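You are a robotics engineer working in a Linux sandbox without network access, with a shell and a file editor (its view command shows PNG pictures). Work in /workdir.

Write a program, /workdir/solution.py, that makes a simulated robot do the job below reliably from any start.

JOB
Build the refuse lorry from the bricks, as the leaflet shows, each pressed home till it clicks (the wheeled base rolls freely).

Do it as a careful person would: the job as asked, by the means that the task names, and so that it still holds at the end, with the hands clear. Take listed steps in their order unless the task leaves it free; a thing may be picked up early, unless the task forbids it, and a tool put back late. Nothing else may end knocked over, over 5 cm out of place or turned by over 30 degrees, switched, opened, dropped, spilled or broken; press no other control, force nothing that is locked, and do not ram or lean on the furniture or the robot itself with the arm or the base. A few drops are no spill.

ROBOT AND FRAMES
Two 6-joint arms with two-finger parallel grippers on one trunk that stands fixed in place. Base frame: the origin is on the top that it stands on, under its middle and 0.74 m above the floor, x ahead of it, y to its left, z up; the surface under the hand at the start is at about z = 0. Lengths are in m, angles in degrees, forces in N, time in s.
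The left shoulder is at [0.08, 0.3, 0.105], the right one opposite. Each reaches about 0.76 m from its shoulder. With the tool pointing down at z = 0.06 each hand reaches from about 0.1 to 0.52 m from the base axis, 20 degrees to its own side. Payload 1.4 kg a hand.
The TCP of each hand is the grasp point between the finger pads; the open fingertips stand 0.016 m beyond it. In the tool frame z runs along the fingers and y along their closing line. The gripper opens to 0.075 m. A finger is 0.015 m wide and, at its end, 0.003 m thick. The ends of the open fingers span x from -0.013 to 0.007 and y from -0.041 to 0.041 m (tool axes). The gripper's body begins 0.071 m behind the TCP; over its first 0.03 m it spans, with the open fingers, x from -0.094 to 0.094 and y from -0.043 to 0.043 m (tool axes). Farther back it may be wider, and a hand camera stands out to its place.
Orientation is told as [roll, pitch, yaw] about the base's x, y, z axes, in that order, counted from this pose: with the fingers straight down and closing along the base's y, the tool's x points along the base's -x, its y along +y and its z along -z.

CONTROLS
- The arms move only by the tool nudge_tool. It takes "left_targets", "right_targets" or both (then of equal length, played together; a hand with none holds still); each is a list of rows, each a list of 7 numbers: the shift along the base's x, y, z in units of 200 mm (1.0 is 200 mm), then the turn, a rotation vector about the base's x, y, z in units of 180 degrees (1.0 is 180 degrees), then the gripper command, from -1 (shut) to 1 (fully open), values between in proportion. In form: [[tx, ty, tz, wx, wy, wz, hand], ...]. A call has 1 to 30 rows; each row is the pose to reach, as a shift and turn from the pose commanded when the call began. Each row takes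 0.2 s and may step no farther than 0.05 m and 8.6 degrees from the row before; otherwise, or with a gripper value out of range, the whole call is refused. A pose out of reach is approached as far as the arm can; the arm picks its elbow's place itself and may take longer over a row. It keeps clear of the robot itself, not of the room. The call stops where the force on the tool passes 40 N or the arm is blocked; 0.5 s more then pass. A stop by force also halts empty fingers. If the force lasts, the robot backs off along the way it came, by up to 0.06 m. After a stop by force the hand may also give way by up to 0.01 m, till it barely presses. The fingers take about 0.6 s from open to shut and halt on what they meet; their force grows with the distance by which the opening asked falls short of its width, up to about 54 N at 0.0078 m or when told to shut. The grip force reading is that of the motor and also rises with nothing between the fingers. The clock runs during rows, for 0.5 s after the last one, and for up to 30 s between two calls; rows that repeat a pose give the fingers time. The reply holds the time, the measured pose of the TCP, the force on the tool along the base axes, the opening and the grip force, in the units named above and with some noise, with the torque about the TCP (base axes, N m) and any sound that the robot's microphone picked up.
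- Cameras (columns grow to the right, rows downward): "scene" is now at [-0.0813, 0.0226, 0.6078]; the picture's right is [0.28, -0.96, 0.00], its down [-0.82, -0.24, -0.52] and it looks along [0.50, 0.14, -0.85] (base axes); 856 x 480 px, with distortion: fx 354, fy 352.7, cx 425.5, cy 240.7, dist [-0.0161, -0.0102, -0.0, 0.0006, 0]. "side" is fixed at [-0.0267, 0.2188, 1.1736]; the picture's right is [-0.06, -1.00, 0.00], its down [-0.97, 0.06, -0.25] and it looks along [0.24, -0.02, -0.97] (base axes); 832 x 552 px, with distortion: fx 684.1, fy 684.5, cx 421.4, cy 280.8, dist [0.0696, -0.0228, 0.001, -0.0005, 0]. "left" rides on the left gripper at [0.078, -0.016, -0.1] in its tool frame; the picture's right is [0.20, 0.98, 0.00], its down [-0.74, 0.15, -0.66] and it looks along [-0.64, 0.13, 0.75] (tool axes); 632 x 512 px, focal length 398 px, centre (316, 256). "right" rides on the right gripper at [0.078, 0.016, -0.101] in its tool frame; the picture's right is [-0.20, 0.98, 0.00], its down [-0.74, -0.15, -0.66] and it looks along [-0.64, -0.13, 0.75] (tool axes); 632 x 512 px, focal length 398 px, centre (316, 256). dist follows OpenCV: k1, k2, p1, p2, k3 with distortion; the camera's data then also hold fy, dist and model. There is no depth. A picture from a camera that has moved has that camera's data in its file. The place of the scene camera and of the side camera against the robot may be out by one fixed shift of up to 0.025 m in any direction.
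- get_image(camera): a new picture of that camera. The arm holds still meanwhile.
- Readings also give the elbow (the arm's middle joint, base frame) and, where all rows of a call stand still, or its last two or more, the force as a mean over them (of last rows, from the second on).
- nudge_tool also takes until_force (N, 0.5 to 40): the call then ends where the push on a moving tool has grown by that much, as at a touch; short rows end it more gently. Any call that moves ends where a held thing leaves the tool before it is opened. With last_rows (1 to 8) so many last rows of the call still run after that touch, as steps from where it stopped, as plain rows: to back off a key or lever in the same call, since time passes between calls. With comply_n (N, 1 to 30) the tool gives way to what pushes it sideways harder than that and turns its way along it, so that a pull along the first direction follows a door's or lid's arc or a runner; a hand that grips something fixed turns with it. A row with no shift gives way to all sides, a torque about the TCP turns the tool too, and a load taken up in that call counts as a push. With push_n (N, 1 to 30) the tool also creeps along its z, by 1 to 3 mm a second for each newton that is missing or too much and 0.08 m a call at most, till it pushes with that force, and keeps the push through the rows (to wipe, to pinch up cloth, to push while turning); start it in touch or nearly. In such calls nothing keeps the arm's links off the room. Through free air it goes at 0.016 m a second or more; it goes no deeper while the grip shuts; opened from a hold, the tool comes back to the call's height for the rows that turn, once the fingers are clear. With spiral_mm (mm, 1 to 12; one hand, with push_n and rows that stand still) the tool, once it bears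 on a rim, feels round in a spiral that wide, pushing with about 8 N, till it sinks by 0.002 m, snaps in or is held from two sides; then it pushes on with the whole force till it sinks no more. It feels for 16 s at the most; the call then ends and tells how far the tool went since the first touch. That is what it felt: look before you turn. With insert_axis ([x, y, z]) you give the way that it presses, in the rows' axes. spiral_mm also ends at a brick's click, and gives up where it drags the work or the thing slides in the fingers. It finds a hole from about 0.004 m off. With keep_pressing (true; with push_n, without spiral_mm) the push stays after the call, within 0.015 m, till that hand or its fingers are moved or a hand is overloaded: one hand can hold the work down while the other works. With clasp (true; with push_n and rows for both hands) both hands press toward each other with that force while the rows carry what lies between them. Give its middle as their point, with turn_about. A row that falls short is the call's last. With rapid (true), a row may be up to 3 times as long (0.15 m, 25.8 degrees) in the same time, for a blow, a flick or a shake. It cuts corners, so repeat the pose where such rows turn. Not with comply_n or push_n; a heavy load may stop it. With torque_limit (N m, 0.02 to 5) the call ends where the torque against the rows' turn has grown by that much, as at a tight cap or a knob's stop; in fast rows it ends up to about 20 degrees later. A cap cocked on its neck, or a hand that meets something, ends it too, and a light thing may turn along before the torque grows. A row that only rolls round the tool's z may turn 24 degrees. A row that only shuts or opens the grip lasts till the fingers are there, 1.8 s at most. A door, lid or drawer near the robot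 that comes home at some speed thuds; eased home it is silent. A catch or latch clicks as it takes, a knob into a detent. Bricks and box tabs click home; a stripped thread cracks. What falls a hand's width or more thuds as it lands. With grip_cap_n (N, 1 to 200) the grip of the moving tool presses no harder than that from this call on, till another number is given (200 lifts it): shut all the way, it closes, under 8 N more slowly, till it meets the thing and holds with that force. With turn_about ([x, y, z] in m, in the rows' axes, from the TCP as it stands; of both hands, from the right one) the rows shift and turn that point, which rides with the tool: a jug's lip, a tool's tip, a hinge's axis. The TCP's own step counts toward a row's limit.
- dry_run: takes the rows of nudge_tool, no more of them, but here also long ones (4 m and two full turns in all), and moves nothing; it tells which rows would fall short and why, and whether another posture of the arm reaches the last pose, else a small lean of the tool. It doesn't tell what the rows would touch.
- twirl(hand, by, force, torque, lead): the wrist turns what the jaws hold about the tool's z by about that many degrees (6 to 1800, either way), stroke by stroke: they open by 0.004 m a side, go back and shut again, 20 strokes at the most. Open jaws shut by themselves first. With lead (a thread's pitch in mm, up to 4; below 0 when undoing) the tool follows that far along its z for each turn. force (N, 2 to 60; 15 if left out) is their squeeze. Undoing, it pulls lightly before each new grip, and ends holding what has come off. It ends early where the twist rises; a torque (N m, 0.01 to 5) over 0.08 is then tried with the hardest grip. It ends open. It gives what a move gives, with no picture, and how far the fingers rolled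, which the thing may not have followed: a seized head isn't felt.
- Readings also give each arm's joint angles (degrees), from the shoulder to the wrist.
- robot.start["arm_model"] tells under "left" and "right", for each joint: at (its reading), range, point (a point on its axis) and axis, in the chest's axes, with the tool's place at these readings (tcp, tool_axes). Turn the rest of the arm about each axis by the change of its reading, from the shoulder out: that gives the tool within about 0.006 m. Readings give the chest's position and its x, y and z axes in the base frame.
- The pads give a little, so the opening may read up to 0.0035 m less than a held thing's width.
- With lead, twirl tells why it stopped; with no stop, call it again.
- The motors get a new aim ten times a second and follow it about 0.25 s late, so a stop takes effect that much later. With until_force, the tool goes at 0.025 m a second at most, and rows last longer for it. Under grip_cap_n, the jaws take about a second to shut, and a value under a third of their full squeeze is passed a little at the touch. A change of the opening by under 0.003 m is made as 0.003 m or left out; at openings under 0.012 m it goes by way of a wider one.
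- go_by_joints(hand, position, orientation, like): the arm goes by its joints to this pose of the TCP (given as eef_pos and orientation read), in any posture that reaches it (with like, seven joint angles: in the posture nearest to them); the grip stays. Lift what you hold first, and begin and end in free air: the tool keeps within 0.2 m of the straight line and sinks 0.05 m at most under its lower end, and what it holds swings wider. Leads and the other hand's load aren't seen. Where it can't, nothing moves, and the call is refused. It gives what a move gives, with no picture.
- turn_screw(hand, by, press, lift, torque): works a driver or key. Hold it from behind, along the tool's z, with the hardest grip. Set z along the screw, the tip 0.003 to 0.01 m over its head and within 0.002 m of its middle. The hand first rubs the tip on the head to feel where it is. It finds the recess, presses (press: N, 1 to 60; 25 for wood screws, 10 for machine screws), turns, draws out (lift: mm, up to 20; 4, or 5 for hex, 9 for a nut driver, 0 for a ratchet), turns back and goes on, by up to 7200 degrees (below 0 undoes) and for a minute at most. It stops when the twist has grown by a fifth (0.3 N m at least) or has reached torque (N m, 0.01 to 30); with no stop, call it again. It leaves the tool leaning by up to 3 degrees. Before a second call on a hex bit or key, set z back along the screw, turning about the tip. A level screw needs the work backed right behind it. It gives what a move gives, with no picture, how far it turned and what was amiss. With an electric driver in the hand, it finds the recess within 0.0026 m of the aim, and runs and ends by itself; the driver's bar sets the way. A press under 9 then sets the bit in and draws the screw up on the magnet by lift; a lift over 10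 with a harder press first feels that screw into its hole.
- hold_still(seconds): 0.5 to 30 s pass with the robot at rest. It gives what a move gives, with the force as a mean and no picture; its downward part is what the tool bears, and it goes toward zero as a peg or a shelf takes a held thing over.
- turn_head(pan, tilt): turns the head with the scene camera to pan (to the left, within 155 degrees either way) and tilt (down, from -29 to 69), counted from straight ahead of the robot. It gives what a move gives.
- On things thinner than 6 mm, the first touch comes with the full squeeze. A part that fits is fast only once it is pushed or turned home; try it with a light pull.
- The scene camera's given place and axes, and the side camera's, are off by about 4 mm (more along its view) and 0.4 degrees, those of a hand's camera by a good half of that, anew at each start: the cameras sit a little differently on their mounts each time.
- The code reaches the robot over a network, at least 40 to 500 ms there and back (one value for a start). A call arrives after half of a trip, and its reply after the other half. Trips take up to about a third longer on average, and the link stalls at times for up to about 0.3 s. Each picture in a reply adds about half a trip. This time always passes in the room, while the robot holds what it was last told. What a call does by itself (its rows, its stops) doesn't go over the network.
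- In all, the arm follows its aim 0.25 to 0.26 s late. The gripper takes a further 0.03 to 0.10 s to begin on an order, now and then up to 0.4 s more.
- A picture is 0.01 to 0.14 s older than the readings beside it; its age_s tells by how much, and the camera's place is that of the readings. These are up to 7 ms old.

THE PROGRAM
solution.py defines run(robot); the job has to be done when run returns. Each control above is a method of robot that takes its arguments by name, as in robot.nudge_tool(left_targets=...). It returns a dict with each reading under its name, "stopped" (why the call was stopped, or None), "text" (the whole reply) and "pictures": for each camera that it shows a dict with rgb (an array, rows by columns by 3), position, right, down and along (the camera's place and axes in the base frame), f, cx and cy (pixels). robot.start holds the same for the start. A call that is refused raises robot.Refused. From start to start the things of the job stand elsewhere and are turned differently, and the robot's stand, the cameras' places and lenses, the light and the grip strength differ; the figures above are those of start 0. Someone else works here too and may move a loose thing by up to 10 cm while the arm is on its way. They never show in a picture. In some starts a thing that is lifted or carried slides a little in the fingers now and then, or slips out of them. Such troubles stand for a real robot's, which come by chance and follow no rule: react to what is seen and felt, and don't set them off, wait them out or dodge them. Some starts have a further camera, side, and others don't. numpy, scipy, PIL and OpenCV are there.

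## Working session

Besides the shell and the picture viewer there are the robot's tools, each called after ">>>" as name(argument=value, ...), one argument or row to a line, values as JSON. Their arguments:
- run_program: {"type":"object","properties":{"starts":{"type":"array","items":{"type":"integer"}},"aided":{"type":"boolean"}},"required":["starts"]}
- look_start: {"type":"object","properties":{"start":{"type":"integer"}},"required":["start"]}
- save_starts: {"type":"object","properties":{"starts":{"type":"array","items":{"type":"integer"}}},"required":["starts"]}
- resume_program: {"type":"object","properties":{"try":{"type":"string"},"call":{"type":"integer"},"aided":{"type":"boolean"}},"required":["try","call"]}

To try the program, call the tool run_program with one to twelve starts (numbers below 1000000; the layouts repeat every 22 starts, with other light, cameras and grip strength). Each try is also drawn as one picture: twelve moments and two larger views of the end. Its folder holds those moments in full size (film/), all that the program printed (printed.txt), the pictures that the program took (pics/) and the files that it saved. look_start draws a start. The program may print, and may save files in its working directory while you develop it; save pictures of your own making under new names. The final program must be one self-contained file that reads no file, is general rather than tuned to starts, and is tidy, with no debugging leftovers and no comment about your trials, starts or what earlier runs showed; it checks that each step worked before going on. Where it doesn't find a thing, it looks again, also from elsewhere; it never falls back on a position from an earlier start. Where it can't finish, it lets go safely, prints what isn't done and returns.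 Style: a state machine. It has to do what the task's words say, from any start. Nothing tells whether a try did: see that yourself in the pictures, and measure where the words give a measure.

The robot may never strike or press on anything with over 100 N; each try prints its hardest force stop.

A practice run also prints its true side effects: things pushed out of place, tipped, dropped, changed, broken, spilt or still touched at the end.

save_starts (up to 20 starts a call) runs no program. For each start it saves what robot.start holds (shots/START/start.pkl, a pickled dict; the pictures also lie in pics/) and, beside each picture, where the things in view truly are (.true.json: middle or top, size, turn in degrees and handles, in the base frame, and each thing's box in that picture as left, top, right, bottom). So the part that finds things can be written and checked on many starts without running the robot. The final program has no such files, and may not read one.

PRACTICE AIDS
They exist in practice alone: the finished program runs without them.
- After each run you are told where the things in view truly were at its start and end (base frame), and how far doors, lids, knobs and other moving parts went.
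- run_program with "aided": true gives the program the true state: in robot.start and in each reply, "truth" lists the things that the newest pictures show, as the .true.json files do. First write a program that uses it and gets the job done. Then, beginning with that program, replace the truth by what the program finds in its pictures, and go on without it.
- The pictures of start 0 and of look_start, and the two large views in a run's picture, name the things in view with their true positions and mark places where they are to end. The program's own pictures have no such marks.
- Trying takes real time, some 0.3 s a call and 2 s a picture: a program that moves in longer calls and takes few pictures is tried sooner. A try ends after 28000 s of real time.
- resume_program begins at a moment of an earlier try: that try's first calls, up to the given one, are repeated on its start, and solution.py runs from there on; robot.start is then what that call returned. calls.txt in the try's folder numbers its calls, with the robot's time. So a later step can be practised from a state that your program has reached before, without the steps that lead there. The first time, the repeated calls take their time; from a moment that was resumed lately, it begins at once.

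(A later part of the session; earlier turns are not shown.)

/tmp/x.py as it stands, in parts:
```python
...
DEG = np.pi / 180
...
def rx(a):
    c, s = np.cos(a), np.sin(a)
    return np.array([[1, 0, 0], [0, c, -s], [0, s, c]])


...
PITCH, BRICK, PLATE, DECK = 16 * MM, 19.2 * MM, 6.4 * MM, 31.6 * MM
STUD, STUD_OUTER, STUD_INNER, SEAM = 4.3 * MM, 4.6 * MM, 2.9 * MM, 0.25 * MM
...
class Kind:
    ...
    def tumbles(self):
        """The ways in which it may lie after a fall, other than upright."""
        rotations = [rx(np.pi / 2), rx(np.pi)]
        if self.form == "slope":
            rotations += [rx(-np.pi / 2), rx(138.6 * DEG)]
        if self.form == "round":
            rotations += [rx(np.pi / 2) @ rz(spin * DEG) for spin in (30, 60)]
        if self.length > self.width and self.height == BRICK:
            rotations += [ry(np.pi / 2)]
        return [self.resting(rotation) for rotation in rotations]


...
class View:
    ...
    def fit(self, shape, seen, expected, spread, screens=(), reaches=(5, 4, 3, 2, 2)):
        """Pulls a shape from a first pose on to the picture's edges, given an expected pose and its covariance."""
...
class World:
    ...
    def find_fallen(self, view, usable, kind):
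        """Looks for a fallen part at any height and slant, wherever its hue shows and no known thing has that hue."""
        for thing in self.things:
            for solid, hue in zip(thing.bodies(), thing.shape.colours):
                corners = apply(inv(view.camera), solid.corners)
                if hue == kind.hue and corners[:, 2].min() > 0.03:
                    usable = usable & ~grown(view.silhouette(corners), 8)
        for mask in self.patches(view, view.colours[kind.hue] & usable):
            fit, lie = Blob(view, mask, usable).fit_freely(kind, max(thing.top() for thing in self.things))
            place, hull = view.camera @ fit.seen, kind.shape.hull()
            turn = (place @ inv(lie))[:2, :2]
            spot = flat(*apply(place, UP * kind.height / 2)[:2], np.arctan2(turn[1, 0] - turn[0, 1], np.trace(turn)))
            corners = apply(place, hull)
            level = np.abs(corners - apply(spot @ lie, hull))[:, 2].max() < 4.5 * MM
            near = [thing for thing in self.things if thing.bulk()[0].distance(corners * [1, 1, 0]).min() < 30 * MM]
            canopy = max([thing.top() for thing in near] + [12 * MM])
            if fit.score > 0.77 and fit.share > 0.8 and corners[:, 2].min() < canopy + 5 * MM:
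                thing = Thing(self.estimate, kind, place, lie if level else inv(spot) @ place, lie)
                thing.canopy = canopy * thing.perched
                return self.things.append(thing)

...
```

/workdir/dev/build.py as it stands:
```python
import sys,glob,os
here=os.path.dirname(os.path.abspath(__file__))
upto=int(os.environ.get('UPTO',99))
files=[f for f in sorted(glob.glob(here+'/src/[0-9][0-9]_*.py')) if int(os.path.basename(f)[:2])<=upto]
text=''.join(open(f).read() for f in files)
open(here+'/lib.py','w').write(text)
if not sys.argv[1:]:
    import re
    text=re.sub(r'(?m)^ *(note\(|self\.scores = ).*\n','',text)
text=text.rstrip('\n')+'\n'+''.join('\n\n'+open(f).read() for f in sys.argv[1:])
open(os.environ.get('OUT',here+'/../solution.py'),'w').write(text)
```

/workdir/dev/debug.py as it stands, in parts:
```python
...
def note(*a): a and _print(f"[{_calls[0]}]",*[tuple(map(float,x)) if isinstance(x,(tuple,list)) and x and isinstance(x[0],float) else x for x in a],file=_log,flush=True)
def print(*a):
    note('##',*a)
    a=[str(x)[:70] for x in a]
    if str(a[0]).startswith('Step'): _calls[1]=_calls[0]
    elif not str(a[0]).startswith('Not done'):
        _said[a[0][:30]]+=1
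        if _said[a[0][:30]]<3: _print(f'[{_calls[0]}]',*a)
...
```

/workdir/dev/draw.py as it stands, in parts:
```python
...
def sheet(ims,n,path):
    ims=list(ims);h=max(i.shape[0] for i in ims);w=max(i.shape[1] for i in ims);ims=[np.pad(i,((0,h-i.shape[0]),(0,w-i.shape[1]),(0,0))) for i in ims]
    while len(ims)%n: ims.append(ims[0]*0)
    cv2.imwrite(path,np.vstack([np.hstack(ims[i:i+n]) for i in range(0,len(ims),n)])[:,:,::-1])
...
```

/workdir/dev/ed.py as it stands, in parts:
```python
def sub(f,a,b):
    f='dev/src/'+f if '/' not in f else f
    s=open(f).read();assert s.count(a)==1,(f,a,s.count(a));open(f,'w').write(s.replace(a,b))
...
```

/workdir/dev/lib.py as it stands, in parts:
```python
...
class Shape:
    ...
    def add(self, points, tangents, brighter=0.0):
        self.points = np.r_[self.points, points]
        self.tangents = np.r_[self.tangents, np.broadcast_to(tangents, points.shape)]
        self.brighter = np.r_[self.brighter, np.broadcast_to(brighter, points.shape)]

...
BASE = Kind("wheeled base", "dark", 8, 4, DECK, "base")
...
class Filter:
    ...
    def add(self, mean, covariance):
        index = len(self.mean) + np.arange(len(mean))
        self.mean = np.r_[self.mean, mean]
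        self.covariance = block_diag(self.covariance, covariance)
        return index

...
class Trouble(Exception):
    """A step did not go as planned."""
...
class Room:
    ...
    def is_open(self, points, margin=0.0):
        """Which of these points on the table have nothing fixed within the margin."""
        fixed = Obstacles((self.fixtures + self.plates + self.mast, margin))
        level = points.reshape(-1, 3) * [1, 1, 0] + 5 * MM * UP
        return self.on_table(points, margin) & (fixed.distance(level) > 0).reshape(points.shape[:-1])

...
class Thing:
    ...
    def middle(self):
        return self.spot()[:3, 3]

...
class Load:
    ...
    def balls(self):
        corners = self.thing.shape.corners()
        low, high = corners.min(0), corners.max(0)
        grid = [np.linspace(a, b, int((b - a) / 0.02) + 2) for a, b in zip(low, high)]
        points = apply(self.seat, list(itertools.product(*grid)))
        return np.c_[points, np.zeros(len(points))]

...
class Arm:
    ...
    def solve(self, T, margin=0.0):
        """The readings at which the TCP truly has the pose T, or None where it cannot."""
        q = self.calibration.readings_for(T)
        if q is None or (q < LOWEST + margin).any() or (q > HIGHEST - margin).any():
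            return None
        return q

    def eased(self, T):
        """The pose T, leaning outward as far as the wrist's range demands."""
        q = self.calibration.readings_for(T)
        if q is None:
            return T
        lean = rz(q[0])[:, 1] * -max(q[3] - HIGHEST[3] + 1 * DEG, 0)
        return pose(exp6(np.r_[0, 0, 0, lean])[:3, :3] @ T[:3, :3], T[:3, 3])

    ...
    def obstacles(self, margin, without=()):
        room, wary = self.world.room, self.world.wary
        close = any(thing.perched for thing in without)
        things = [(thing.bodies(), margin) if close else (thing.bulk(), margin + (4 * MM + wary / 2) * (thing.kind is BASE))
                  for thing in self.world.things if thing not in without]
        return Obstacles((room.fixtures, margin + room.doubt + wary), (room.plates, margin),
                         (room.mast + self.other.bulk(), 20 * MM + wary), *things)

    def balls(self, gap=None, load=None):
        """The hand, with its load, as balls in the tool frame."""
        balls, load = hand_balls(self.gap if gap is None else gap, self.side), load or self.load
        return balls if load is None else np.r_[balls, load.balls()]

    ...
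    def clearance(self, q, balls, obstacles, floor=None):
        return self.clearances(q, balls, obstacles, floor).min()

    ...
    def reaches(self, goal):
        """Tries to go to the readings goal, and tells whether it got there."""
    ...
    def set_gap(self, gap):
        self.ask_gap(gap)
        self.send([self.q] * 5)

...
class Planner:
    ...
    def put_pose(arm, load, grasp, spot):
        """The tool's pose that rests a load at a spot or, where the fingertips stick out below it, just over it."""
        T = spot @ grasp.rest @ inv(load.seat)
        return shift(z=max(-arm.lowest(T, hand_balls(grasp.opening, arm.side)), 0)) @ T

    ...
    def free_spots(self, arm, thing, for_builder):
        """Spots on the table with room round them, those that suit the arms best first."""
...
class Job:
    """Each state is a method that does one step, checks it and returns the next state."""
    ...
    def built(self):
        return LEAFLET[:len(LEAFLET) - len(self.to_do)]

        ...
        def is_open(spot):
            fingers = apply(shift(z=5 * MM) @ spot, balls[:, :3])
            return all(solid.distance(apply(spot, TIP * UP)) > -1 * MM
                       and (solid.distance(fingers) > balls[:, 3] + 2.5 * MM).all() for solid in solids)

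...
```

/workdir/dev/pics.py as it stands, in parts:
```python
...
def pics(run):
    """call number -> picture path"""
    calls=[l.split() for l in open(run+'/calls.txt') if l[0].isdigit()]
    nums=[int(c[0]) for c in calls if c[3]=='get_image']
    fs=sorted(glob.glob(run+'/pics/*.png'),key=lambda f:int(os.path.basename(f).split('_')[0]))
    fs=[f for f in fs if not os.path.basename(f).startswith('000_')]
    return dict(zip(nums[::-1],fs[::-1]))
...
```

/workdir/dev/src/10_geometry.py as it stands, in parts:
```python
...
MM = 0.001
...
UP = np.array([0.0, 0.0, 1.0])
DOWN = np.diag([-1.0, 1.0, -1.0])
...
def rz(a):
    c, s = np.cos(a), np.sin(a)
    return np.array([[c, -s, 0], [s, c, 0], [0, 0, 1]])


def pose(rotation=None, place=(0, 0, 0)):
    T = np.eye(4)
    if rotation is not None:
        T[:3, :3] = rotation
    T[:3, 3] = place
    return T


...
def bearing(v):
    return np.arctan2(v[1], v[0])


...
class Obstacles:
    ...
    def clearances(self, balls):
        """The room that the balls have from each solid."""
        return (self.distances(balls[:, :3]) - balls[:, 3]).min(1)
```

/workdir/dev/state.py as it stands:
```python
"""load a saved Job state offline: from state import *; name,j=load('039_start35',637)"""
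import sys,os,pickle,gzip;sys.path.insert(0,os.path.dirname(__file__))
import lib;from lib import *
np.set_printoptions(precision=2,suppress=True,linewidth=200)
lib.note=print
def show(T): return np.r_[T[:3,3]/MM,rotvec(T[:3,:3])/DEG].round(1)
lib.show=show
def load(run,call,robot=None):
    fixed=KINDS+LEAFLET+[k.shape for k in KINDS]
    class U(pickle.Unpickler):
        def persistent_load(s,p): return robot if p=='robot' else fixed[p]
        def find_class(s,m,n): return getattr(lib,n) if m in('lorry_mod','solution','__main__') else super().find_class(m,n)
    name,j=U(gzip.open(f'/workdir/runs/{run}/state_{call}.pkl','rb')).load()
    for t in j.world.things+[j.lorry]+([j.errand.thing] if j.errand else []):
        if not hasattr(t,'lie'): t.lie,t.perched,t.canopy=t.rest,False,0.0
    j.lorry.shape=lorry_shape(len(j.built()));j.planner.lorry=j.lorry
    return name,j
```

View /workdir/dev/t.png

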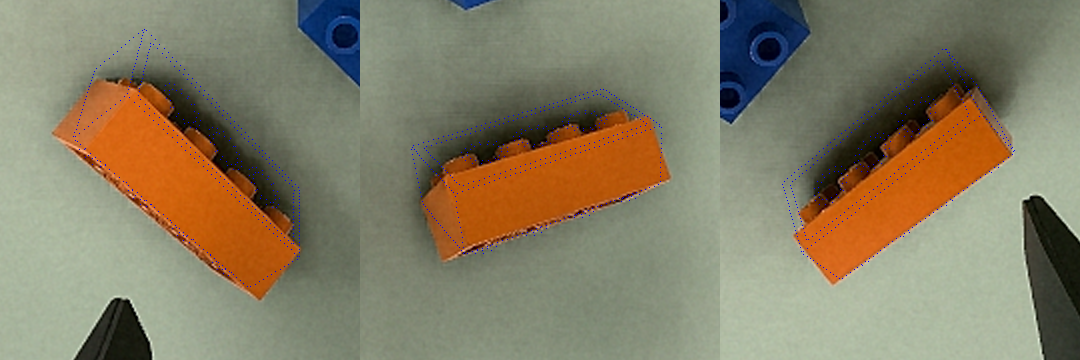

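```bash
cd /workdir && export OMP_NUM_THREADS=1 && python3 - <<'E'
import sys;sys.path.insert(0,'dev')
from ed import *
sub('dev/src/20_parts.py','''        if self.form == "slope":
            rotations += [rx(-np.pi / 2), rx(138.6 * DEG)]
''','''        if self.width > self.height == BRICK:
            rotations += [rx(-np.pi / 2 - np.arctan2(PITCH / 2 - STUD_OUTER, STUD))]
        if self.form == "slope":
            rotations += [rx(-np.pi / 2), rx(138.6 * DEG)]
''')
sub('dev/src/46_world.py','if fit.score > 0.77 and','if fit.score > kind.good_score + 0.17 and')
E
OUT=/tmp/x.py python3 dev/build.py && time python3 dev/perch2.py | sed -n '3p;5p;8p;10p;13p;15p;20p;21p;26p;28p' && time python3 dev/perch2.py l | sed -n '1,4p'; cat dev/heap.py; cat dev/drop.py; cat dev/debug.py
```

```text
2 black plate on blue 2x2 b: -PPpp gone [] z 1 lean 57 right  w 0.064 tilt 35 roll 12 tips 16 0s
4 orange 2x4 b on blue 2x2 b: FFFFF gone [] z 0 lean 90 left  w 0.064 tilt 16 roll 0 tips 9 0s
7 green 2x4 br on yellow rou: PPPPP gone [] z -0 lean 33 left  w 0.032 tilt 33 roll -0 tips 24 0s
9 blue 2x2 bri on window fra: FFFFf gone [] z 0 lean 180 left  w 0.032 tilt 16 roll 0 tips 9 0s
12 black plate on blue 2x2 b: PPPPP gone [] z 23 lean 1 right  w 0.064 tilt 1 roll 1 tips 25 0s
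14 black plate on orange pla: PPPPP gone [] z 10 lean 0 left  w 0.064 tilt 0 roll 0 tips 12 0s
19 black plate on green slop: PPP gone [] z 0 lean 23 left  w 0.032 tilt 15 roll -1 tips 14 0s
20 orange 2x4 b on blue 2x2 b: FFFFF gone [] z 0 lean 128 left  w 0.064 tilt 48 roll 0 tips 9 0s
25 green 2x4 br on blue 2x2 b: FFFFF gone [] z 0 lean 90 left  w 0.064 tilt 0 roll 0 tips 9 0s
27 black plate on blue 2x2 b: FFFFF gone [] z 0 lean 0 left  w 0.064 tilt 8 roll 0 tips 2 0s
0 green 2x4 br on lorry0: PPPpppp gone [] z 37 lean 0 left  w 0.064 tilt 0 roll -0 tips 46 0s
1 white plate on lorry5: ------- gone []
2 black plate on lorry2: ------- gone []
3 green 2x4 br on lorry8: ---F gone [] z 0 lean 90 left  w 0.0 tilt 15 roll 0 tips 32 0s

_used=set();_r=[None];_n=[0]
def decide(self):
    p=self.planner;p.site=self.lorry.spot();self.errand=None;_calls[1]=_calls[0]
    r=_r[0]=_r[0] or np.random.default_rng(int(abs(self.lorry.middle()[0])*1e6))
    if _n[0]>=7: raise _Cap
    T=[t for t in self.world.things if t.kind is not BASE and t.upright() and not any(np.linalg.norm(t.middle()[:2]-u)<.06 for u in _used)]
    for i in r.permutation(len(T)):
        for arm in p.arms_for(T[i]):
            g=next(p.usable(arm,T[i],next_grasps(T[i])),None)
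            if g is not None:
                self.errand=Errand(arm,T[i],g);return self.reach
    raise _Cap
def bring(self):
    arm,r,w=self.errand.arm,_r[0],self.world;kind=arm.load.thing.kind
    T=[t for t in w.things if t.kind is not BASE and not any(np.linalg.norm(t.middle()[:2]-u)<.08 for u in _used) and .22<np.linalg.norm((t.middle()-arm.foot)[:2])<.42 and w.room.is_open(t.middle()[None],.07)[0]]
    for i in r.permutation(len(T)):
        c=T[i].middle()+np.r_[r.uniform(-.025,.025,2),0]
        G=arm.eased(pose(rz(bearing(c-arm.foot)+r.uniform(-60,60)*DEG)@DOWN,c+UP*r.uniform(.085,.11)))
        q=arm.solve(G)
        if q is not None and arm.clearance(q,arm.balls(),arm.obstacles(15*MM))>0 and arm.reaches(q): break
    else: raise _Cap
    arm.set_gap(arm.gap+0.02);arm.load=None;w.fallen[kind]+=1;_used.add(tuple(c[:2]));_n[0]+=1;self.errand=None
    arm.set_gap(OPENING)
    note('HEAP',kind.name,'|',T[i].kind.name,'|',*c[:2].round(3));_save(self,'search')
    for angles in ((0,-10,0),(-60,-25,15),(60,-25,-15),(-95,-8,-15),(95,-8,15)):
        q=arm.vantage(c+UP*.02,*angles,distance=.1)
        if q is not None and arm.reaches(q): w.survey(arm.look());note('LOOK',[k.name for k in w.missing()])
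    return self.decide
def search(self):
    return self.decide if self.planner else _search(self)
_search=Job.search;Job.decide,Job.bring,Job.search=decide,bring,search

_bring=Job.bring;_todo={};_rng=[None]
def bring(self):
    arm=self.errand.arm;n=len(self.built())
    if _rng[0] is None:
        _rng[0]=np.random.default_rng(int(abs(self.lorry.middle()[0])*1e6))
        for a,b in DROPS: _todo[int(_rng[0].integers(a,b))]=1
    if _todo.pop(n,None):
        r=_rng[0];T=self.tool_at(self.clear_height()+r.uniform(0,0.015));L=self.lorry.place()
        p=apply(L,np.array([r.uniform(-0.06,0.06),r.uniform(-0.03,0.03),0]))
        T=arm.eased(pose(rz(r.uniform(-20,20)*DEG)@T[:3,:3],[p[0],p[1],T[2,3]]))
        arm.travel(arm.readings(T));note('## DROP',n,(apply(inv(L),p)/MM).round());_calls[1]=_calls[0]+100
        arm.set_gap(arm.gap+0.02)
        raise Trouble('test drop')
    if n>=STOP and not _todo: raise _Cap
    return _bring(self)
Job.bring=bring
DROPS=((0,5),(5,11),(11,20));STOP=99
import pickle,time
np.set_printoptions(precision=2,suppress=True,linewidth=200,legacy='1.25')
def show(T): return np.r_[T[:3,3]/MM,rotvec(T[:3,:3])/DEG].round(1)
_log=open('notes.txt','w');_calls=[0,60]
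_print=print;_said=Counter()
def note(*a): a and _print(f"[{_calls[0]}]",*[tuple(map(float,x)) if isinstance(x,(tuple,list)) and x and isinstance(x[0],float) else x for x in a],file=_log,flush=True)
def print(*a):
    note('##',*a)
    a=[str(x)[:70] for x in a]
    if str(a[0]).startswith('Step'): _calls[1]=_calls[0]
    elif not str(a[0]).startswith('Not done'):
        _said[a[0][:30]]+=1
        if _said[a[0][:30]]<3: _print(f'[{_calls[0]}]',*a)
SAVE=('bring','inspect','recover')
RESUME=None
_fixed={id(x):i for i,x in enumerate(KINDS+LEAFLET+[k.shape for k in KINDS])}
class _P(pickle.Pickler):
    def persistent_id(s,o): return 'robot' if isinstance(o,_Counted) else _fixed.get(id(o))
def _save(j,name):
    views=j.world.room.views if j.world.room else None
    try:
        if views:
            import copy,gzip
            j.world.room.views=[copy.copy(v) for v in views]
            for v in j.world.room.views: v.rgb=v.smooth=None
        import gzip
        with gzip.open(f'state_{_calls[0]}.pkl','wb',1) as f: _P(f).dump((name,j))
    except Exception as e: note('save failed',repr(e))
    finally:
        if views: j.world.room.views=views
def _load(path,robot):
    fixed=KINDS+LEAFLET+[k.shape for k in KINDS]
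    class U(pickle.Unpickler):
        def persistent_load(s,p): return robot if p=='robot' else fixed[p]
        def find_class(s,m,n): return globals()[n] if isinstance(globals().get(n),type) and globals()[n].__module__==Job.__module__ else super().find_class(m,n)
    return U(__import__('gzip').open(path,'rb')).load()
def _wrap(name):
    f=getattr(Job,name)
    def g(self):
        e=self.errand
        note('>',name,round(time.process_time()),*((e.arm.side,e.thing.kind.name,flat_terms(e.thing.spot())*[1,1,1/DEG],'PERCHED' if e.thing.perched else '','tilt',round(np.arccos(-e.grasp.tool[2,2])/DEG),'w',e.grasp.width,'to',None if e.spot is None else flat_terms(e.spot)*[1,1,1/DEG]) if name=='reach' else ()))
        if name in SAVE: _save(self,name)
        r=f(self)
        if name=='study_base': pickle.dump(dict(heads=[(v.rgb,v.camera,v.focal,v.centre) for v in self.world.room.views],things=[(t.kind.name,t.place()) for t in self.world.things]),open('map.pkl','wb'))
        return r
    g.__name__=name;setattr(Job,name,g)
for _n in 'view_room search study_base decide choose_part prepare_site reach drag descend grip put_down bring lower align press start_over try_lifting tamp release inspect recover plan_tipping tip_out finish'.split():
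    if hasattr(Job,_n): _wrap(_n)
class _Cap(BaseException): pass
class _Counted:
    def __init__(s,r): s._r=r
    def __getattr__(s,n):
        f=getattr(s._r,n)
        if n in('start','Refused'): return f
        def g(**k):
            _calls[0]+=1
            if _calls[0]-_calls[1]>300: raise _Cap
            r=f(**k)
            if 'heard' in r.get('text',''): note('  ',n,[l for l in r['text'].split('\n') if 'heard' in l])
            if n=='dry_run' and 'every row is in reach' not in r['text']: note('  dry',len(list(k.values())[0]),[l[:200] for l in r['text'].split('\n') if 'row' in l][:1])
            if r.get('stopped') or (n!='dry_run' and 'out of reach' in r['text']): note('!!',n,[l for l in r['text'].split('\n') if not l.startswith(('left_','right_','chest','head','truth'))])
            return r
        return g
def run(robot):
    import sys,types
    if Job.__module__ not in sys.modules or getattr(sys.modules[Job.__module__],'Job',None) is not Job:
        m=types.ModuleType('lorry_mod');m.__dict__.update(globals());sys.modules['lorry_mod']=m
        for c in [c for c in globals().values() if isinstance(c,type) and c.__module__==Job.__module__]: c.__module__='lorry_mod'
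    if RESUME:
        name,j=_load('/workdir/runs/%s/state_%d.pkl'%RESUME,_Counted(robot));_calls[:]=RESUME[1],RESUME[1]
        return _go(j,name)
    pickle.dump({k:(v if k!='pictures' else {c:{a:b for a,b in p.items() if a!='rgb'} for c,p in v.items()}) for k,v in robot.start.items()},open('start.pkl','wb'))
    _go(Job(_Counted(robot)),'view_room')
def _go(j,name):
    try: j.run(getattr(j,name))
    except _Cap: _print('CAP')
    _print('placed',20-len(j.to_do),'clicks',j.world.clicks,'calls',_calls[0],'cpu',round(time.process_time()))
real	0m28.294s
user	0m54.192s
sys	0m0.988s

real	0m21.950s
user	0m42.275s
sys	0m0.520s
```

```bash
cd /workdir && export OMP_NUM_THREADS=1 && cat > dev/drop2.py <<'E'

_bring=Job.bring;_rng=[None];_done=set()
def bring(self):
    arm=self.errand.arm;n=len(self.built());w=self.world
    if _rng[0] is None: _rng[0]=np.random.default_rng(int(abs(self.lorry.middle()[0])*1e6))
    r=_rng[0]
    if n>=STOP: raise _Cap
    if n not in _done and n>=FIRST:
        _done.add(n)
        T=[t for t in w.things if t.kind is not BASE and .22<np.linalg.norm((t.middle()-arm.foot)[:2])<.42 and w.room.is_open(t.middle()[None],.07)[0]]
        for i in r.permutation(len(T)):
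            c=T[i].middle()+np.r_[r.uniform(-.02,.02,2),0]
            G=arm.eased(pose(rz(bearing(c-arm.foot)+r.uniform(-60,60)*DEG)@DOWN,c+UP*r.uniform(.085,.1)))
            q=arm.solve(G)
            if q is not None and arm.clearance(q,arm.balls(),arm.obstacles(15*MM))>0 and arm.reaches(q):
                note('## DROP',n,'on',T[i].kind.name,c[:2]);_calls[1]=_calls[0]
                arm.set_gap(arm.gap+0.02)
                raise Trouble('test drop')
    return _bring(self)
Job.bring=bring
FIRST=0;STOP=7
E
python3 dev/build.py dev/debug.py dev/drop2.py && cp -r dev/src dev/src_053
```

```text
(no output)
```

>>> run_program(
  starts=[230,231,232,233,234,235],
  aided=true,
)

```text
start 230: the program ran to its end; ended at 1019 s after 586 calls; force stops 0; side effects: lorry is still touched; picture: runs/053_start230/film.png
truly, at the start (base frame, m): dark grey wheeled base middle [0.37, 0.083, 0.018], turned -3.0 degrees; green two-by-four brick middle [0.318, 0.224, 0.012], turned 20.0 degrees; green two-by-four brick middle [0.209, 0.027, 0.012], turned 65.0 degrees; black two-by-four building plate middle [0.164, -0.311, 0.005], turned 89.0 degrees; black two-by-four building plate middle [0.32, -0.408, 0.005], turned 104.0 degrees; orange two-by-four brick middle [0.419, -0.076, 0.012], turned -100.0 degrees; white two-by-four building plate middle [0.322, 0.295, 0.005], turned -8.0 degrees; white two-by-four building plate middle [0.406, 0.248, 0.005], turned 77.0 degrees; green two-by-four brick middle [0.059, 0.512, 0.012], turned 124.0 degrees; green two-by-four brick middle [0.453, 0.357, 0.012], turned -20.0 degrees; green two-by-four sloped brick middle [0.351, -0.21, 0.012], turned -80.0 degrees; green two-by-four brick middle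 [0.155, -0.115, 0.012], turned 99.0 degrees; orange one-by-four brick middle [0.112, 0.052, 0.012], turned -52.0 degrees; orange one-by-four brick middle [0.357, 0.414, 0.012], turned -119.0 degrees; white one-by-four window frame middle [0.247, 0.253, 0.021], turned 69.0 degrees; grey two-by-four building tile middle [0.229, 0.4, 0.003], turned -157.0 degrees
truly, at the end (base frame, m): dark grey wheeled base middle [0.336, 0.454, 0.018], turned 119.0 degrees; green two-by-four brick middle [0.35, 0.462, 0.044], turned 119.0 degrees; green two-by-four brick middle [0.214, 0.03, 0.069], turned 63.0 degrees; black two-by-four building plate middle [0.313, 0.496, 0.037], turned 29.0 degrees; black two-by-four building plate middle [0.359, 0.412, 0.037], turned -151.0 degrees; orange two-by-four brick middle [0.359, 0.412, 0.05], turned 29.0 degrees; white two-by-four building plate middle [0.328, 0.468, 0.057], turned 29.0 degrees; white two-by-four building plate middle [0.344, 0.44, 0.057], turned 29.0 degrees; green two-by-four brick middle [0.322, 0.447, 0.044], turned -61.0 degrees; green two-by-four brick middle [0.453, 0.357, 0.012], turned -20.0 degrees; green two-by-four sloped brick middle [0.351, -0.21, 0.012], turned -80.0 degrees; green two-by-four brick middle [0.155, -0.115, 0.012], turned 99.0 degrees; orange one-by-four brick middle [0.112, 0.052, 0.012], turned -52.0 degrees; orange one-by-four brick middle [0.203, 0.583, 0.012], turned -86.0 degrees; white one-by-four window frame middle [0.247, 0.253, 0.021], turned 69.0 degrees; grey two-by-four building tile middle [0.229, 0.4, 0.003], turned -157.0 degrees
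[104] bring: test drop
[105] The green 2x4 brick has fallen.
[162] bring: test drop
[163] The green 2x4 brick has fallen.
[168] reach: the green 2x4 brick is not where it was
[191] reach: the green 2x4 brick is not where it was
[227] reach: the right arm has no free way
[258] The black plate has fallen.
[329] The black plate has fallen.
[406] The orange 2x4 brick has fallen.
[464] The white plate has fallen.
[533] The white plate has fallen.
CAP
placed 7 clicks 7 calls 586 cpu 60

start 231: the program ran to its end; ended at 1189 s after 679 calls; force stops 0; side effects: lorry is still touched; picture: runs/053_start231/film.png
truly, at the start (base frame, m): dark grey wheeled base middle [0.356, 0.227, 0.018], turned -73.0 degrees; green two-by-four brick middle [0.485, 0.253, 0.012], turned -133.0 degrees; green two-by-four brick middle [0.401, -0.121, 0.012], turned 71.0 degrees; black two-by-four building plate middle [0.335, 0.057, 0.005], turned -173.0 degrees; black two-by-four building plate middle [0.384, -0.015, 0.005], turned -178.0 degrees; orange two-by-four brick middle [0.477, -0.016, 0.012], turned -140.0 degrees; white two-by-four building plate middle [0.267, 0.678, 0.005], turned -86.0 degrees; white two-by-four building plate middle [0.413, 0.419, 0.005], turned -148.0 degrees; green two-by-four brick middle [0.585, 0.614, 0.012], turned -83.0 degrees; green two-by-four brick middle [0.158, 0.429, 0.012], turned 126.0 degrees; green two-by-four sloped brick middle [0.164, 0.185, 0.012], turned 135.0 degrees; green two-by-four brick middle [0.154, 0.068, 0.012], turned 64.0 degrees; orange one-by-four brick middle [0.132, 0.646, 0.012], turned 65.0 degrees; orange one-by-four brick middle [0.187, 0.348, 0.012], turned -176.0 degrees; white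 one-by-four window frame middle [0.437, 0.525, 0.021], turned -83.0 degrees; grey two-by-four building tile middle [0.612, 0.517, 0.003], turned 53.0 degrees
truly, at the end (base frame, m): dark grey wheeled base middle [0.352, 0.234, 0.018], turned -102.0 degrees; green two-by-four brick middle [0.336, 0.237, 0.044], turned 78.0 degrees; green two-by-four brick middle [0.176, -0.001, 0.069], turned 159.0 degrees; black two-by-four building plate middle [0.362, 0.281, 0.037], turned 168.0 degrees; black two-by-four building plate middle [0.342, 0.187, 0.037], turned 168.0 degrees; orange two-by-four brick middle [0.342, 0.187, 0.05], turned -12.0 degrees; white two-by-four building plate middle [0.355, 0.249, 0.057], turned -12.0 degrees; green two-by-four brick middle [0.585, 0.614, 0.012], turned -83.0 degrees; green two-by-four brick middle [0.367, 0.23, 0.044], turned -102.0 degrees; green two-by-four sloped brick middle [0.164, 0.185, 0.012], turned 135.0 degrees; green two-by-four brick middle [0.023, 0.608, 0.012], turned -83.0 degrees; orange one-by-four brick middle [0.131, 0.644, 0.012], turned 65.0 degrees; white one-by-four window frame middle [0.437, 0.525, 0.021], turned -83.0 degrees; grey two-by-four building tile middle [0.612, 0.517, 0.003], turned 53.0 degrees; orange two-by-four building plate middle [0.332, -0.131, 0.005], turned 100.0 degrees; blue two-by-two brick middle [0.474, 0.341, 0.012], turned -155.0 degrees
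[94] bring: test drop
[95] The green 2x4 brick has fallen.
[174] bring: test drop
[175] The green 2x4 brick has fallen.
[260] The black plate has fallen.
[338] The black plate has fallen.
[483] The orange 2x4 brick has fallen.
[539] The white plate has fallen.
[604] The white plate has fallen.
CAP
placed 7 clicks 7 calls 679 cpu 78

start 232: the program ran to its end; ended at 1111 s after 666 calls; force stops 0; side effects: none; picture: runs/053_start232/film.png
truly, at the start (base frame, m): dark grey wheeled base middle [0.314, -0.135, 0.018], turned 73.0 degrees; green two-by-four brick middle [0.164, 0.086, 0.012], turned -136.0 degrees; green two-by-four brick middle [0.36, -0.485, 0.012], turned -32.0 degrees; black two-by-four building plate middle [0.425, -0.191, 0.005], turned -56.0 degrees; black two-by-four building plate middle [0.183, -0.416, 0.005], turned -85.0 degrees; orange two-by-four brick middle [0.379, 0.024, 0.012], turned -42.0 degrees; white two-by-four building plate middle [0.085, 0.106, 0.005], turned -65.0 degrees; white two-by-four building plate middle [0.261, 0.025, 0.005], turned -66.0 degrees; green two-by-four brick middle [0.208, 0.377, 0.012], turned -80.0 degrees; green two-by-four brick middle [0.361, 0.32, 0.012], turned -4.0 degrees; green two-by-four sloped brick middle [0.365, -0.384, 0.012], turned 92.0 degrees; green two-by-four brick middle [0.279, -0.272, 0.012], turned 98.0 degrees; orange one-by-four brick middle [0.434, 0.118, 0.012], turned 9.0 degrees; orange one-by-four brick middle [0.354, 0.205, 0.012], turned -76.0 degrees; white one-by-four window frame middle [0.239, 0.137, 0.021], turned 85.0 degrees; grey two-by-four building tile middle [0.518, 0.186, 0.003], turned -27.0 degrees
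truly, at the end (base frame, m): dark grey wheeled base middle [0.301, -0.126, 0.018], turned -41.0 degrees; green two-by-four brick middle [0.164, 0.086, 0.012], turned -136.0 degrees; green two-by-four brick middle [0.29, -0.138, 0.044], turned 139.0 degrees; black two-by-four building plate middle [0.265, -0.094, 0.037], turned 49.0 degrees; black two-by-four building plate middle [0.337, -0.158, 0.037], turned 49.0 degrees; orange two-by-four brick middle [0.337, -0.158, 0.05], turned 49.0 degrees; white two-by-four building plate middle [0.128, -0.055, 0.016], turned -1.0 degrees; white two-by-four building plate middle [0.313, -0.136, 0.057], turned -131.0 degrees; green two-by-four brick middle [0.208, 0.377, 0.012], turned -80.0 degrees; green two-by-four brick middle [0.361, 0.32, 0.012], turned -4.0 degrees; green two-by-four sloped brick middle [0.365, -0.384, 0.012], turned 92.0 degrees; green two-by-four brick middle [0.312, -0.114, 0.044], turned 139.0 degrees; orange one-by-four brick middle [0.434, 0.118, 0.012], turned 9.0 degrees; orange one-by-four brick middle [0.354, 0.205, 0.012], turned -76.0 degrees; white one-by-four window frame middle [0.239, 0.137, 0.021], turned 85.0 degrees; grey two-by-four building tile middle [0.518, 0.186, 0.003], turned -27.0 degrees
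[88] put_down: the right arm fell short: stopped in row 5 (right hand): the
[89] The wheeled base has fallen.
[115] bring: test drop
[116] The green 2x4 brick has fallen.
[176] bring: test drop
[177] The green 2x4 brick has fallen.
[231] The black plate has fallen.
[243] reach: the black plate is not where it was
[344] The black plate has fallen.
[356] put_down: there is no room for the black plate
[479] The orange 2x4 brick has fallen.
[538] The white plate has fallen.
[601] The white plate has fallen.
[614] put_down: there is no room for the white plate
placed 6 clicks 6 calls 666 cpu 73

start 233: the program ran to its end; ended at 1427 s after 727 calls; force stops 0; side effects: lorry is still touched; picture: runs/053_start233/film.png
truly, at the start (base frame, m): dark grey wheeled base middle [0.326, 0.237, 0.018], turned -82.0 degrees; green two-by-four brick middle [0.091, 0.578, 0.012], turned 30.0 degrees; green two-by-four brick middle [0.206, 0.304, 0.012], turned 97.0 degrees; black two-by-four building plate middle [0.429, -0.018, 0.005], turned -152.0 degrees; black two-by-four building plate middle [0.377, -0.136, 0.005], turned -142.0 degrees; orange two-by-four brick middle [0.345, -0.236, 0.012], turned 171.0 degrees; white two-by-four building plate middle [0.591, 0.62, 0.005], turned 91.0 degrees; white two-by-four building plate middle [0.252, 0.397, 0.005], turned -13.0 degrees; green two-by-four brick middle [0.189, 0.588, 0.012], turned 152.0 degrees; green two-by-four brick middle [0.527, 0.536, 0.012], turned -42.0 degrees; green two-by-four sloped brick middle [0.136, 0.037, 0.012], turned 64.0 degrees; green two-by-four brick middle [0.219, 0.166, 0.012], turned 16.0 degrees; orange one-by-four brick middle [0.158, 0.455, 0.012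], turned 51.0 degrees; orange one-by-four brick middle [0.299, 0.527, 0.012], turned 116.0 degrees; white one-by-four window frame middle [0.273, 0.618, 0.021], turned -174.0 degrees; grey two-by-four building tile middle [0.409, 0.477, 0.003], turned -6.0 degrees
truly, at the end (base frame, m): dark grey wheeled base middle [0.354, 0.273, 0.018], turned -97.0 degrees; green two-by-four brick middle [0.37, 0.272, 0.044], turned -97.0 degrees; green two-by-four brick middle [0.206, 0.304, 0.012], turned 97.0 degrees; black two-by-four building plate middle [0.36, 0.321, 0.037], turned -7.0 degrees; black two-by-four building plate middle [0.349, 0.226, 0.037], turned 173.0 degrees; orange two-by-four brick middle [0.349, 0.226, 0.05], turned -7.0 degrees; white two-by-four building plate middle [0.356, 0.289, 0.057], turned -7.0 degrees; white two-by-four building plate middle [0.353, 0.258, 0.057], turned 173.0 degrees; green two-by-four brick middle [0.339, 0.275, 0.044], turned 83.0 degrees; green two-by-four brick middle [0.527, 0.536, 0.012], turned -42.0 degrees; green two-by-four sloped brick middle [0.136, 0.037, 0.012], turned 64.0 degrees; green two-by-four brick middle [0.18, 0.597, 0.07], turned -111.0 degrees; orange one-by-four brick middle [0.158, 0.455, 0.012], turned 51.0 degrees; orange one-by-four brick middle [0.299, 0.527, 0.012], turned 116.0 degrees; white one-by-four window frame middle [0.273, 0.618, 0.021], turned -174.0 degrees; grey two-by-four building tile middle [0.409, 0.477, 0.003], turned -6.0 degrees
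[86] bring: test drop
[87] The green 2x4 brick has fallen.
[129] bring: test drop
[130] The green 2x4 brick has fallen.
[210] The black plate has fallen.
[387] The black plate has fallen.
[481] The orange 2x4 brick has fallen.
[539] The white plate has fallen.
[548] grip: the fingers closed to 24 mm on the white plate
[636] The white plate has fallen.
CAP
placed 7 clicks 7 calls 727 cpu 77

start 234: the program ran to its end; ended at 793 s after 400 calls; force stops 0; side effects: none; picture: runs/053_start234/film.png
truly, at the start (base frame, m): dark grey wheeled base middle [0.371, 0.271, 0.018], turned -131.0 degrees; green two-by-four brick middle [0.605, 0.546, 0.012], turned 131.0 degrees; green two-by-four brick middle [0.307, 0.144, 0.012], turned 164.0 degrees; black two-by-four building plate middle [0.389, -0.091, 0.005], turned -67.0 degrees; black two-by-four building plate middle [0.435, -0.213, 0.005], turned 26.0 degrees; orange two-by-four brick middle [0.25, 0.47, 0.012], turned -143.0 degrees; white two-by-four building plate middle [0.223, 0.661, 0.005], turned -19.0 degrees; white two-by-four building plate middle [0.46, 0.601, 0.005], turned 64.0 degrees; green two-by-four brick middle [0.43, 0.439, 0.012], turned -41.0 degrees; green two-by-four brick middle [0.231, 0.757, 0.012], turned 65.0 degrees; green two-by-four sloped brick middle [0.233, 0.042, 0.012], turned -170.0 degrees; green two-by-four brick middle [0.469, 0.012, 0.012], turned -125.0 degrees; orange one-by-four brick middle [0.355, 0.575, 0.012], turned 177.0 degrees; orange one-by-four brick middle [0.141, 0.255, 0.012], turned 114.0 degrees; white one-by-four window frame middle [0.382, 0.737, 0.021], turned -134.0 degrees; grey two-by-four building tile middle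 [0.217, 0.538, 0.003], turned 8.0 degrees
truly, at the end (base frame, m): 
[101] bring: test drop
[102] The green 2x4 brick has fallen.
[342] grip: the blue 2x2 brick does not show in the hand
[343] The blue 2x2 brick has fallen.
[382] put_down: the left arm fell short: stopped in row 4 (left hand): the h
[383] The blue 2x2 brick has fallen.
CAP
placed 0 clicks 0 calls 401 cpu 185

start 235: the program ran to its end; ended at 1126 s after 704 calls; force stops 0; side effects: lorry is still touched; picture: runs/053_start235/film.png
truly, at the start (base frame, m): dark grey wheeled base middle [0.294, -0.088, 0.018], turned -76.0 degrees; green two-by-four brick middle [0.611, 0.204, 0.012], turned -71.0 degrees; green two-by-four brick middle [0.451, -0.175, 0.012], turned 95.0 degrees; black two-by-four building plate middle [0.209, -0.239, 0.005], turned -172.0 degrees; black two-by-four building plate middle [0.46, -0.454, 0.005], turned -9.0 degrees; orange two-by-four brick middle [0.285, -0.394, 0.012], turned -143.0 degrees; white two-by-four building plate middle [0.107, -0.029, 0.005], turned -71.0 degrees; white two-by-four building plate middle [0.157, 0.225, 0.005], turned -2.0 degrees; green two-by-four brick middle [0.423, 0.352, 0.012], turned -113.0 degrees; green two-by-four brick middle [0.243, 0.237, 0.012], turned 1.0 degrees; green two-by-four sloped brick middle [0.195, -0.46, 0.012], turned 125.0 degrees; green two-by-four brick middle [0.347, -0.309, 0.012], turned 167.0 degrees; orange one-by-four brick middle [0.19, -0.04, 0.012], turned 71.0 degrees; orange one-by-four brick middle [0.404, 0.086, 0.012], turned -28.0 degrees; white one-by-four window frame middle [0.202, 0.386, 0.021], turned -139.0 degrees; grey two-by-four building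 tile middle [0.415, 0.0, 0.003], turned -142.0 degrees
truly, at the end (base frame, m): dark grey wheeled base middle [0.288, -0.07, 0.018], turned -60.0 degrees; green two-by-four brick middle [0.611, 0.204, 0.012], turned -71.0 degrees; green two-by-four brick middle [0.302, -0.062, 0.044], turned -60.0 degrees; black two-by-four building plate middle [0.264, -0.029, 0.037], turned -150.0 degrees; black two-by-four building plate middle [0.312, -0.112, 0.037], turned 30.0 degrees; orange two-by-four brick middle [0.312, -0.112, 0.05], turned -150.0 degrees; white two-by-four building plate middle [0.296, -0.084, 0.057], turned -150.0 degrees; white two-by-four building plate middle [0.28, -0.056, 0.057], turned 30.0 degrees; green two-by-four brick middle [0.423, 0.352, 0.012], turned -113.0 degrees; green two-by-four brick middle [0.172, 0.092, 0.067], turned -121.0 degrees; green two-by-four sloped brick middle [0.195, -0.46, 0.012], turned 125.0 degrees; green two-by-four brick middle [0.274, -0.078, 0.044], turned -60.0 degrees; orange one-by-four brick middle [0.19, -0.04, 0.012], turned 71.0 degrees; orange one-by-four brick middle [0.404, 0.086, 0.012], turned -28.0 degrees; white one-by-four window frame middle [0.202, 0.386, 0.021], turned -139.0 degrees; grey two-by-four building tile middle [0.415, 0.0, 0.003], turned -142.0 degrees
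[95] bring: test drop
[96] The green 2x4 brick has fallen.
[184] bring: test drop
[185] The green 2x4 brick has fallen.
[251] The black plate has fallen.
[308] The black plate has fallen.
[397] The orange 2x4 brick has fallen.
[529] The white plate has fallen.
[616] The white plate has fallen.
CAP
placed 7 clicks 7 calls 704 cpu 66
```

```bash
cd /workdir && cat dev/story.sh; echo; awk -F'[][]' '$2>=598' runs/053_start232/notes.txt | cut -c1-210 | head -60; echo ------; awk -F'[][]' '$2>=80 && $2<=96' runs/053_start232/notes.txt | cut -c1-260; echo -----;  awk -F'[][]' '$2>=98' runs/053_start234/notes.txt | grep "reach\|##\|!!" | cut -c1-230 | head -50
```

```text
#!/bin/bash
# story.sh RUN first last : condensed notes
awk -F'[][]' -v a=$2 -v b=$3 '$2>=a && $2<=b' runs/$1/notes.txt | grep "##\|> reach\|> search\|> plan_t\|> tip_\|held\| put \|heard\|down \|dragged\|reaches" | sed -E 's/ the commanded pose.*//; s/\(the readings are.*//; s/> (reach|search|plan_tipping|tip_out) [0-9]+/> \1/; s/  +/ /g' | cut -c1-${4:-135} | uniq -f1

[599] ## DROP 6 on orange plate [ 0.13 -0.05]
[600] ## bring: test drop
[600] > recover 68
[601] ## The white plate has fallen.
[604] > decide 69
[604] > choose_part 69
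[604] > reach 69 right white plate [  0.13  -0.05 179.29] PERCHED tilt 24 w 0.032 to [   0.19   -0.   -173.43]
[608] > descend 69
[610] poised [ 0.  -1.1  1.8  0.7  0.  -0.1]
[610] trimmed [ 0.  -1.1  1.8  0.7  0.  -0.1]
[611] down [ 0.7 -2.   1.3  0.4 -0.2 -0.1] [0.2 0.3 1.5]
[611] > grip 69
[614] held 0.0308 0.81 [-1.7 -1.3  1.6 -0.3 -1.5 -0.1]
[614] > put_down 69
[614] ## put_down: there is no room for the white plate
[614] > recover 69
[616] > put_down 70
[616] ## put_down: there is no room for the white plate
[616] > recover 70
[618] > put_down 70
[618] ## put_down: there is no room for the white plate
[618] > recover 70
[620] > put_down 70
[620] ## put_down: there is no room for the white plate
[620] > recover 70
[622] > put_down 70
[622] ## put_down: there is no room for the white plate
[622] > recover 70
[624] > put_down 70
[624] ## put_down: there is no room for the white plate
[624] > recover 70
[626] > put_down 70
[626] ## put_down: there is no room for the white plate
[626] > recover 70
[628] > put_down 71
[628] ## put_down: there is no room for the white plate
[628] > recover 71
[630] > put_down 71
[630] ## put_down: there is no room for the white plate
[630] > recover 71
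[632] > put_down 71
[632] ## put_down: there is no room for the white plate
[632] > recover 71
[634] > put_down 71
[634] ## put_down: there is no room for the white plate
[634] > recover 71
[636] > put_down 71
[636] ## put_down: there is no room for the white plate
[636] > recover 71
[638] > put_down 71
[638] ## put_down: there is no room for the white plate
[638] > recover 71
[640] > put_down 71
[640] ## put_down: there is no room for the white plate
[640] > recover 71
[642] > put_down 72
[642] ## put_down: there is no room for the white plate
[642] > recover 72
[644] > put_down 72
[644] ## put_down: there is no room for the white plate
------
[81] > descend 20
[83] poised [-0.8 -1.1  0.2 -0.2  0.2  0.1]
[83] trimmed [-0.8 -1.1  0.2 -0.2  0.2  0.1]
[84] down [ 0.4  1.1  0.1 -0.4  0.1  0.1] [-0.8  0.2  1. ]
[84] > grip 20
[87] held 0.0626 0.82 [ 0.4 -0.7  0.3  0.1  0.3  0.1]
[87] > put_down 20
[88] !! nudge_tool ['t: 223.5', "right joints allow a turn about the tool's z of: [190.0, -60.0]", 'stopped in row 5 (right hand): the held thing left the tool; the commanded pose is now the measured one']
[88] ## put_down: the right arm fell short: stopped in row 5 (right hand): the held thing left the tool; the commanded pose is now the measured one
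[88] > recover 20
[89] ## The wheeled base has fallen.
[91] > decide 20
[91] > prepare_site 20
[91] > reach 20 right wheeled base [  0.3   -0.13 -94.35]  tilt 0 w 0.064 to [  0.3   -0.12 138.  ]
[93] > descend 21
[95] poised [-0.1  0.2  0.8 -0.3  0.3 -0.3]
[95] trimmed [-0.1  0.2  0.8 -0.3  0.3 -0.3]
[96] down [ 1.1  1.4  0.7 -0.2  0.2 -0.2] [0.  0.  1.1]
[96] > grip 21
-----
[100] ## DROP 0 on blue 2x2 brick [0.04 0.62]
[101] ## bring: test drop
[102] ## The green 2x4 brick has fallen.
[106] > reach 21 left green 2x4 brick [  0.01   0.57 -24.58] PERCHED tilt 20 w 0.0 to [  0.08   0.54 -24.58]
[112] > reach 27 left green 2x4 brick [  0.08   0.54 -24.89] PERCHED tilt 0 w 0.0 to [  0.11   0.56 -24.89]
[118] > reach 34 left blue 2x2 brick [ 0.05  0.61 21.5 ]  tilt 0 w 0.032 to [  0.03   0.61 -23.66]
[132] > reach 42 left blue 2x2 brick [  0.02   0.61 -23.88]  tilt 0 w 0.032 to [0.04 0.61 3.63]
[146] > reach 49 left blue 2x2 brick [0.04 0.61 3.47]  tilt 0 w 0.032 to [  0.03   0.61 -23.66]
[161] > reach 57 left blue 2x2 brick [  0.02   0.61 -23.57]  tilt 0 w 0.032 to [0.04 0.61 3.63]
[175] > reach 65 left blue 2x2 brick [0.04 0.61 3.6 ]  tilt 0 w 0.032 to [  0.03   0.61 -23.66]
[190] > reach 72 left blue 2x2 brick [  0.02   0.61 -23.83]  tilt 0 w 0.032 to [0.04 0.61 3.63]
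[204] > reach 79 left blue 2x2 brick [0.04 0.61 3.15]  tilt 0 w 0.032 to [  0.03   0.61 -23.66]
[218] > reach 87 left blue 2x2 brick [  0.02   0.61 -23.83]  tilt 0 w 0.032 to [0.04 0.61 3.63]
[232] > reach 95 left blue 2x2 brick [0.04 0.61 3.41]  tilt 0 w 0.032 to [  0.03   0.61 -23.66]
[247] > reach 103 left blue 2x2 brick [  0.02   0.61 -23.83]  tilt 0 w 0.032 to [0.04 0.61 3.63]
[261] > reach 110 left blue 2x2 brick [0.04 0.61 3.35]  tilt 0 w 0.032 to [  0.03   0.61 -23.66]
[276] > reach 118 left blue 2x2 brick [  0.02   0.61 -23.78]  tilt 0 w 0.032 to [0.04 0.61 3.63]
[290] > reach 125 left blue 2x2 brick [0.04 0.61 3.42]  tilt 0 w 0.032 to [  0.03   0.61 -23.66]
[305] > reach 133 left blue 2x2 brick [  0.02   0.61 -23.46]  tilt 0 w 0.032 to [0.04 0.61 3.63]
[319] > reach 141 left blue 2x2 brick [0.04 0.61 3.48]  tilt 0 w 0.032 to [  0.03   0.61 -23.66]
[333] > reach 148 left blue 2x2 brick [  0.02   0.61 -23.66]  tilt 0 w 0.032 to [0.04 0.61 3.63]
[340] !! nudge_tool ['t: 684.0', "left joints allow a turn about the tool's z of: [90.0, -150.0]", 'stopped in row 5 (left hand): the held thing left the tool; the commanded pose is now the measured one']
[342] ## grip: the blue 2x2 brick does not show in the hand
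[343] ## The blue 2x2 brick has fallen.
[345] > reach 156 left blue 2x2 brick [ 0.02  0.6  77.43]  tilt 0 w 0.032 to [ 0.04  0.61 93.63]
[359] > reach 163 left blue 2x2 brick [ 0.04  0.61 93.71]  tilt 0 w 0.032 to [ 0.03  0.61 66.34]
[373] > reach 170 left blue 2x2 brick [ 0.02  0.61 65.62]  tilt 0 w 0.032 to [ 0.04  0.61 93.63]
[382] !! nudge_tool ['t: 755.9', "left joints allow a turn about the tool's z of: [110.0, -130.0]", 'stopped in row 4 (left hand): the held thing left the tool; the commanded pose is now the measured one']
[382] ## put_down: the left arm fell short: stopped in row 4 (left hand): the held thing left the tool; the commanded pose is now the measured one
[383] ## The blue 2x2 brick has fallen.
[385] > reach 178 left blue 2x2 brick [  0.01   0.58 158.51]  tilt 8 w 0.032 to [   0.04    0.61 -176.37]
[399] > reach 185 left blue 2x2 brick [   0.04    0.61 -177.15]  tilt 8 w 0.032 to [  0.03   0.61 156.34]
```

```bash
cd /workdir && export OMP_NUM_THREADS=1 && cat dev/pics.py | head -40; cat > /tmp/f.py <<'E'
import sys;sys.path.insert(0,'/workdir/dev')
from state import *
import pics as PP
P=PP.pics('runs/053_start234');ks=[k for k in sorted(P) if 100<k<135];print(ks);ims=[]
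for n in ks[:8]:
    im=PP.load(P[n])['rgb'][0:440,90:540];im=cv2.resize((255*(im/255.)**.8).astype(np.uint8),(300,294),interpolation=cv2.INTER_AREA);cv2.putText(im,str(n),(2,14),0,.5,(255,0,0),1);ims.append(im)
PP.sheet(ims,4,'dev/t.png')
name,j=load('053_start232',614);e=j.errand;arm=e.arm;p=j.planner
print(j.world.wary,show(arm.load.seat),show(e.grasp.rest),show(e.grasp.tool),e.grasp.tips,e.thing.canopy)
goal=p.put_pose(arm,arm.load,e.grasp,e.spot);print(show(goal))
q=arm.solve(goal,2*DEG);print(q,arm.clearances(q,arm.balls(e.grasp.opening),arm.obstacles(3*MM),-MM).round(3))
print(len(p.free_spots(arm,e.thing,False)))
E
python3 /tmp/f.py
```

```text
import sys,os;sys.path.insert(0,os.path.dirname(__file__));from draw import *
def pics(run):
    """call number -> picture path"""
    calls=[l.split() for l in open(run+'/calls.txt') if l[0].isdigit()]
    nums=[int(c[0]) for c in calls if c[3]=='get_image']
    fs=sorted(glob.glob(run+'/pics/*.png'),key=lambda f:int(os.path.basename(f).split('_')[0]))
    fs=[f for f in fs if not os.path.basename(f).startswith('000_')]
    return dict(zip(nums[::-1],fs[::-1]))
def readings(run,f):
    side=f.split('_')[-1][:-4];S=pickle.load(open(f"shots/{int(run.split('start')[1])%22}/start.pkl",'rb'))
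    foot=np.r_[S['arm_model'][side]['point'][0][:2],S['chest position'][2]]
    roll,pitch,yaw=np.array(S[side+'_orientation'])*DEG
    mount=inv(pose(rz(yaw)@ry(pitch)@rx(roll)@DOWN,S[side+'_eef_pos']))@camera_pose(S['pictures'][side])
    return inverse(camera_pose(load(f))@inv(mount),foot)
if __name__=='__main__':
    # pics.py run first last [step] [cols] [scale]: contact sheet of the pictures of these calls
    run=sys.argv[1];P=pics(run);a=[float(x) for x in sys.argv[2:]]+[None]*3;ims=[]
    for n in [n for n in sorted(P) if a[0]<=n<=a[1]][::int(a[2] or 1)]:
        im=cv2.imread(P[n])[:,:,::-1].copy();s=a[4] or 1;im=cv2.resize((255*(im/255.)**0.8).astype(np.uint8),None,fx=s,fy=s,interpolation=cv2.INTER_AREA)
        cv2.putText(im,str(n),(5,20),0,0.7,(255,0,0),2);ims.append(im)
    sheet(ims,int(a[3] or 3),'dev/t.png')
[104, 106, 108, 112, 114, 118, 120, 122, 126, 128, 132, 134]
0.012 [ -3.    1.2  17.7 176.3   0.   35. ] [0. 0. 0. 0. 0. 0.] [ -6.5   0.1  29.8 175.8   0.1  37.4] 0.012325885114481962 0.012
[ 194.1   -0.7   17.5    9.1 -157.3    2.2]
[ 0.96  0.6   0.   -0.4   0.27 -0.75] [ 0.16  0.3   0.4   0.37  0.13  0.14  0.15  0.06  0.03  0.08  0.15  0.08  0.07  0.04  0.03  0.03  0.21  0.26  0.24  0.14  0.17  0.15  0.1   0.07  0.04 -0.01 -0.    0.    0.15  0.34]
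25
```

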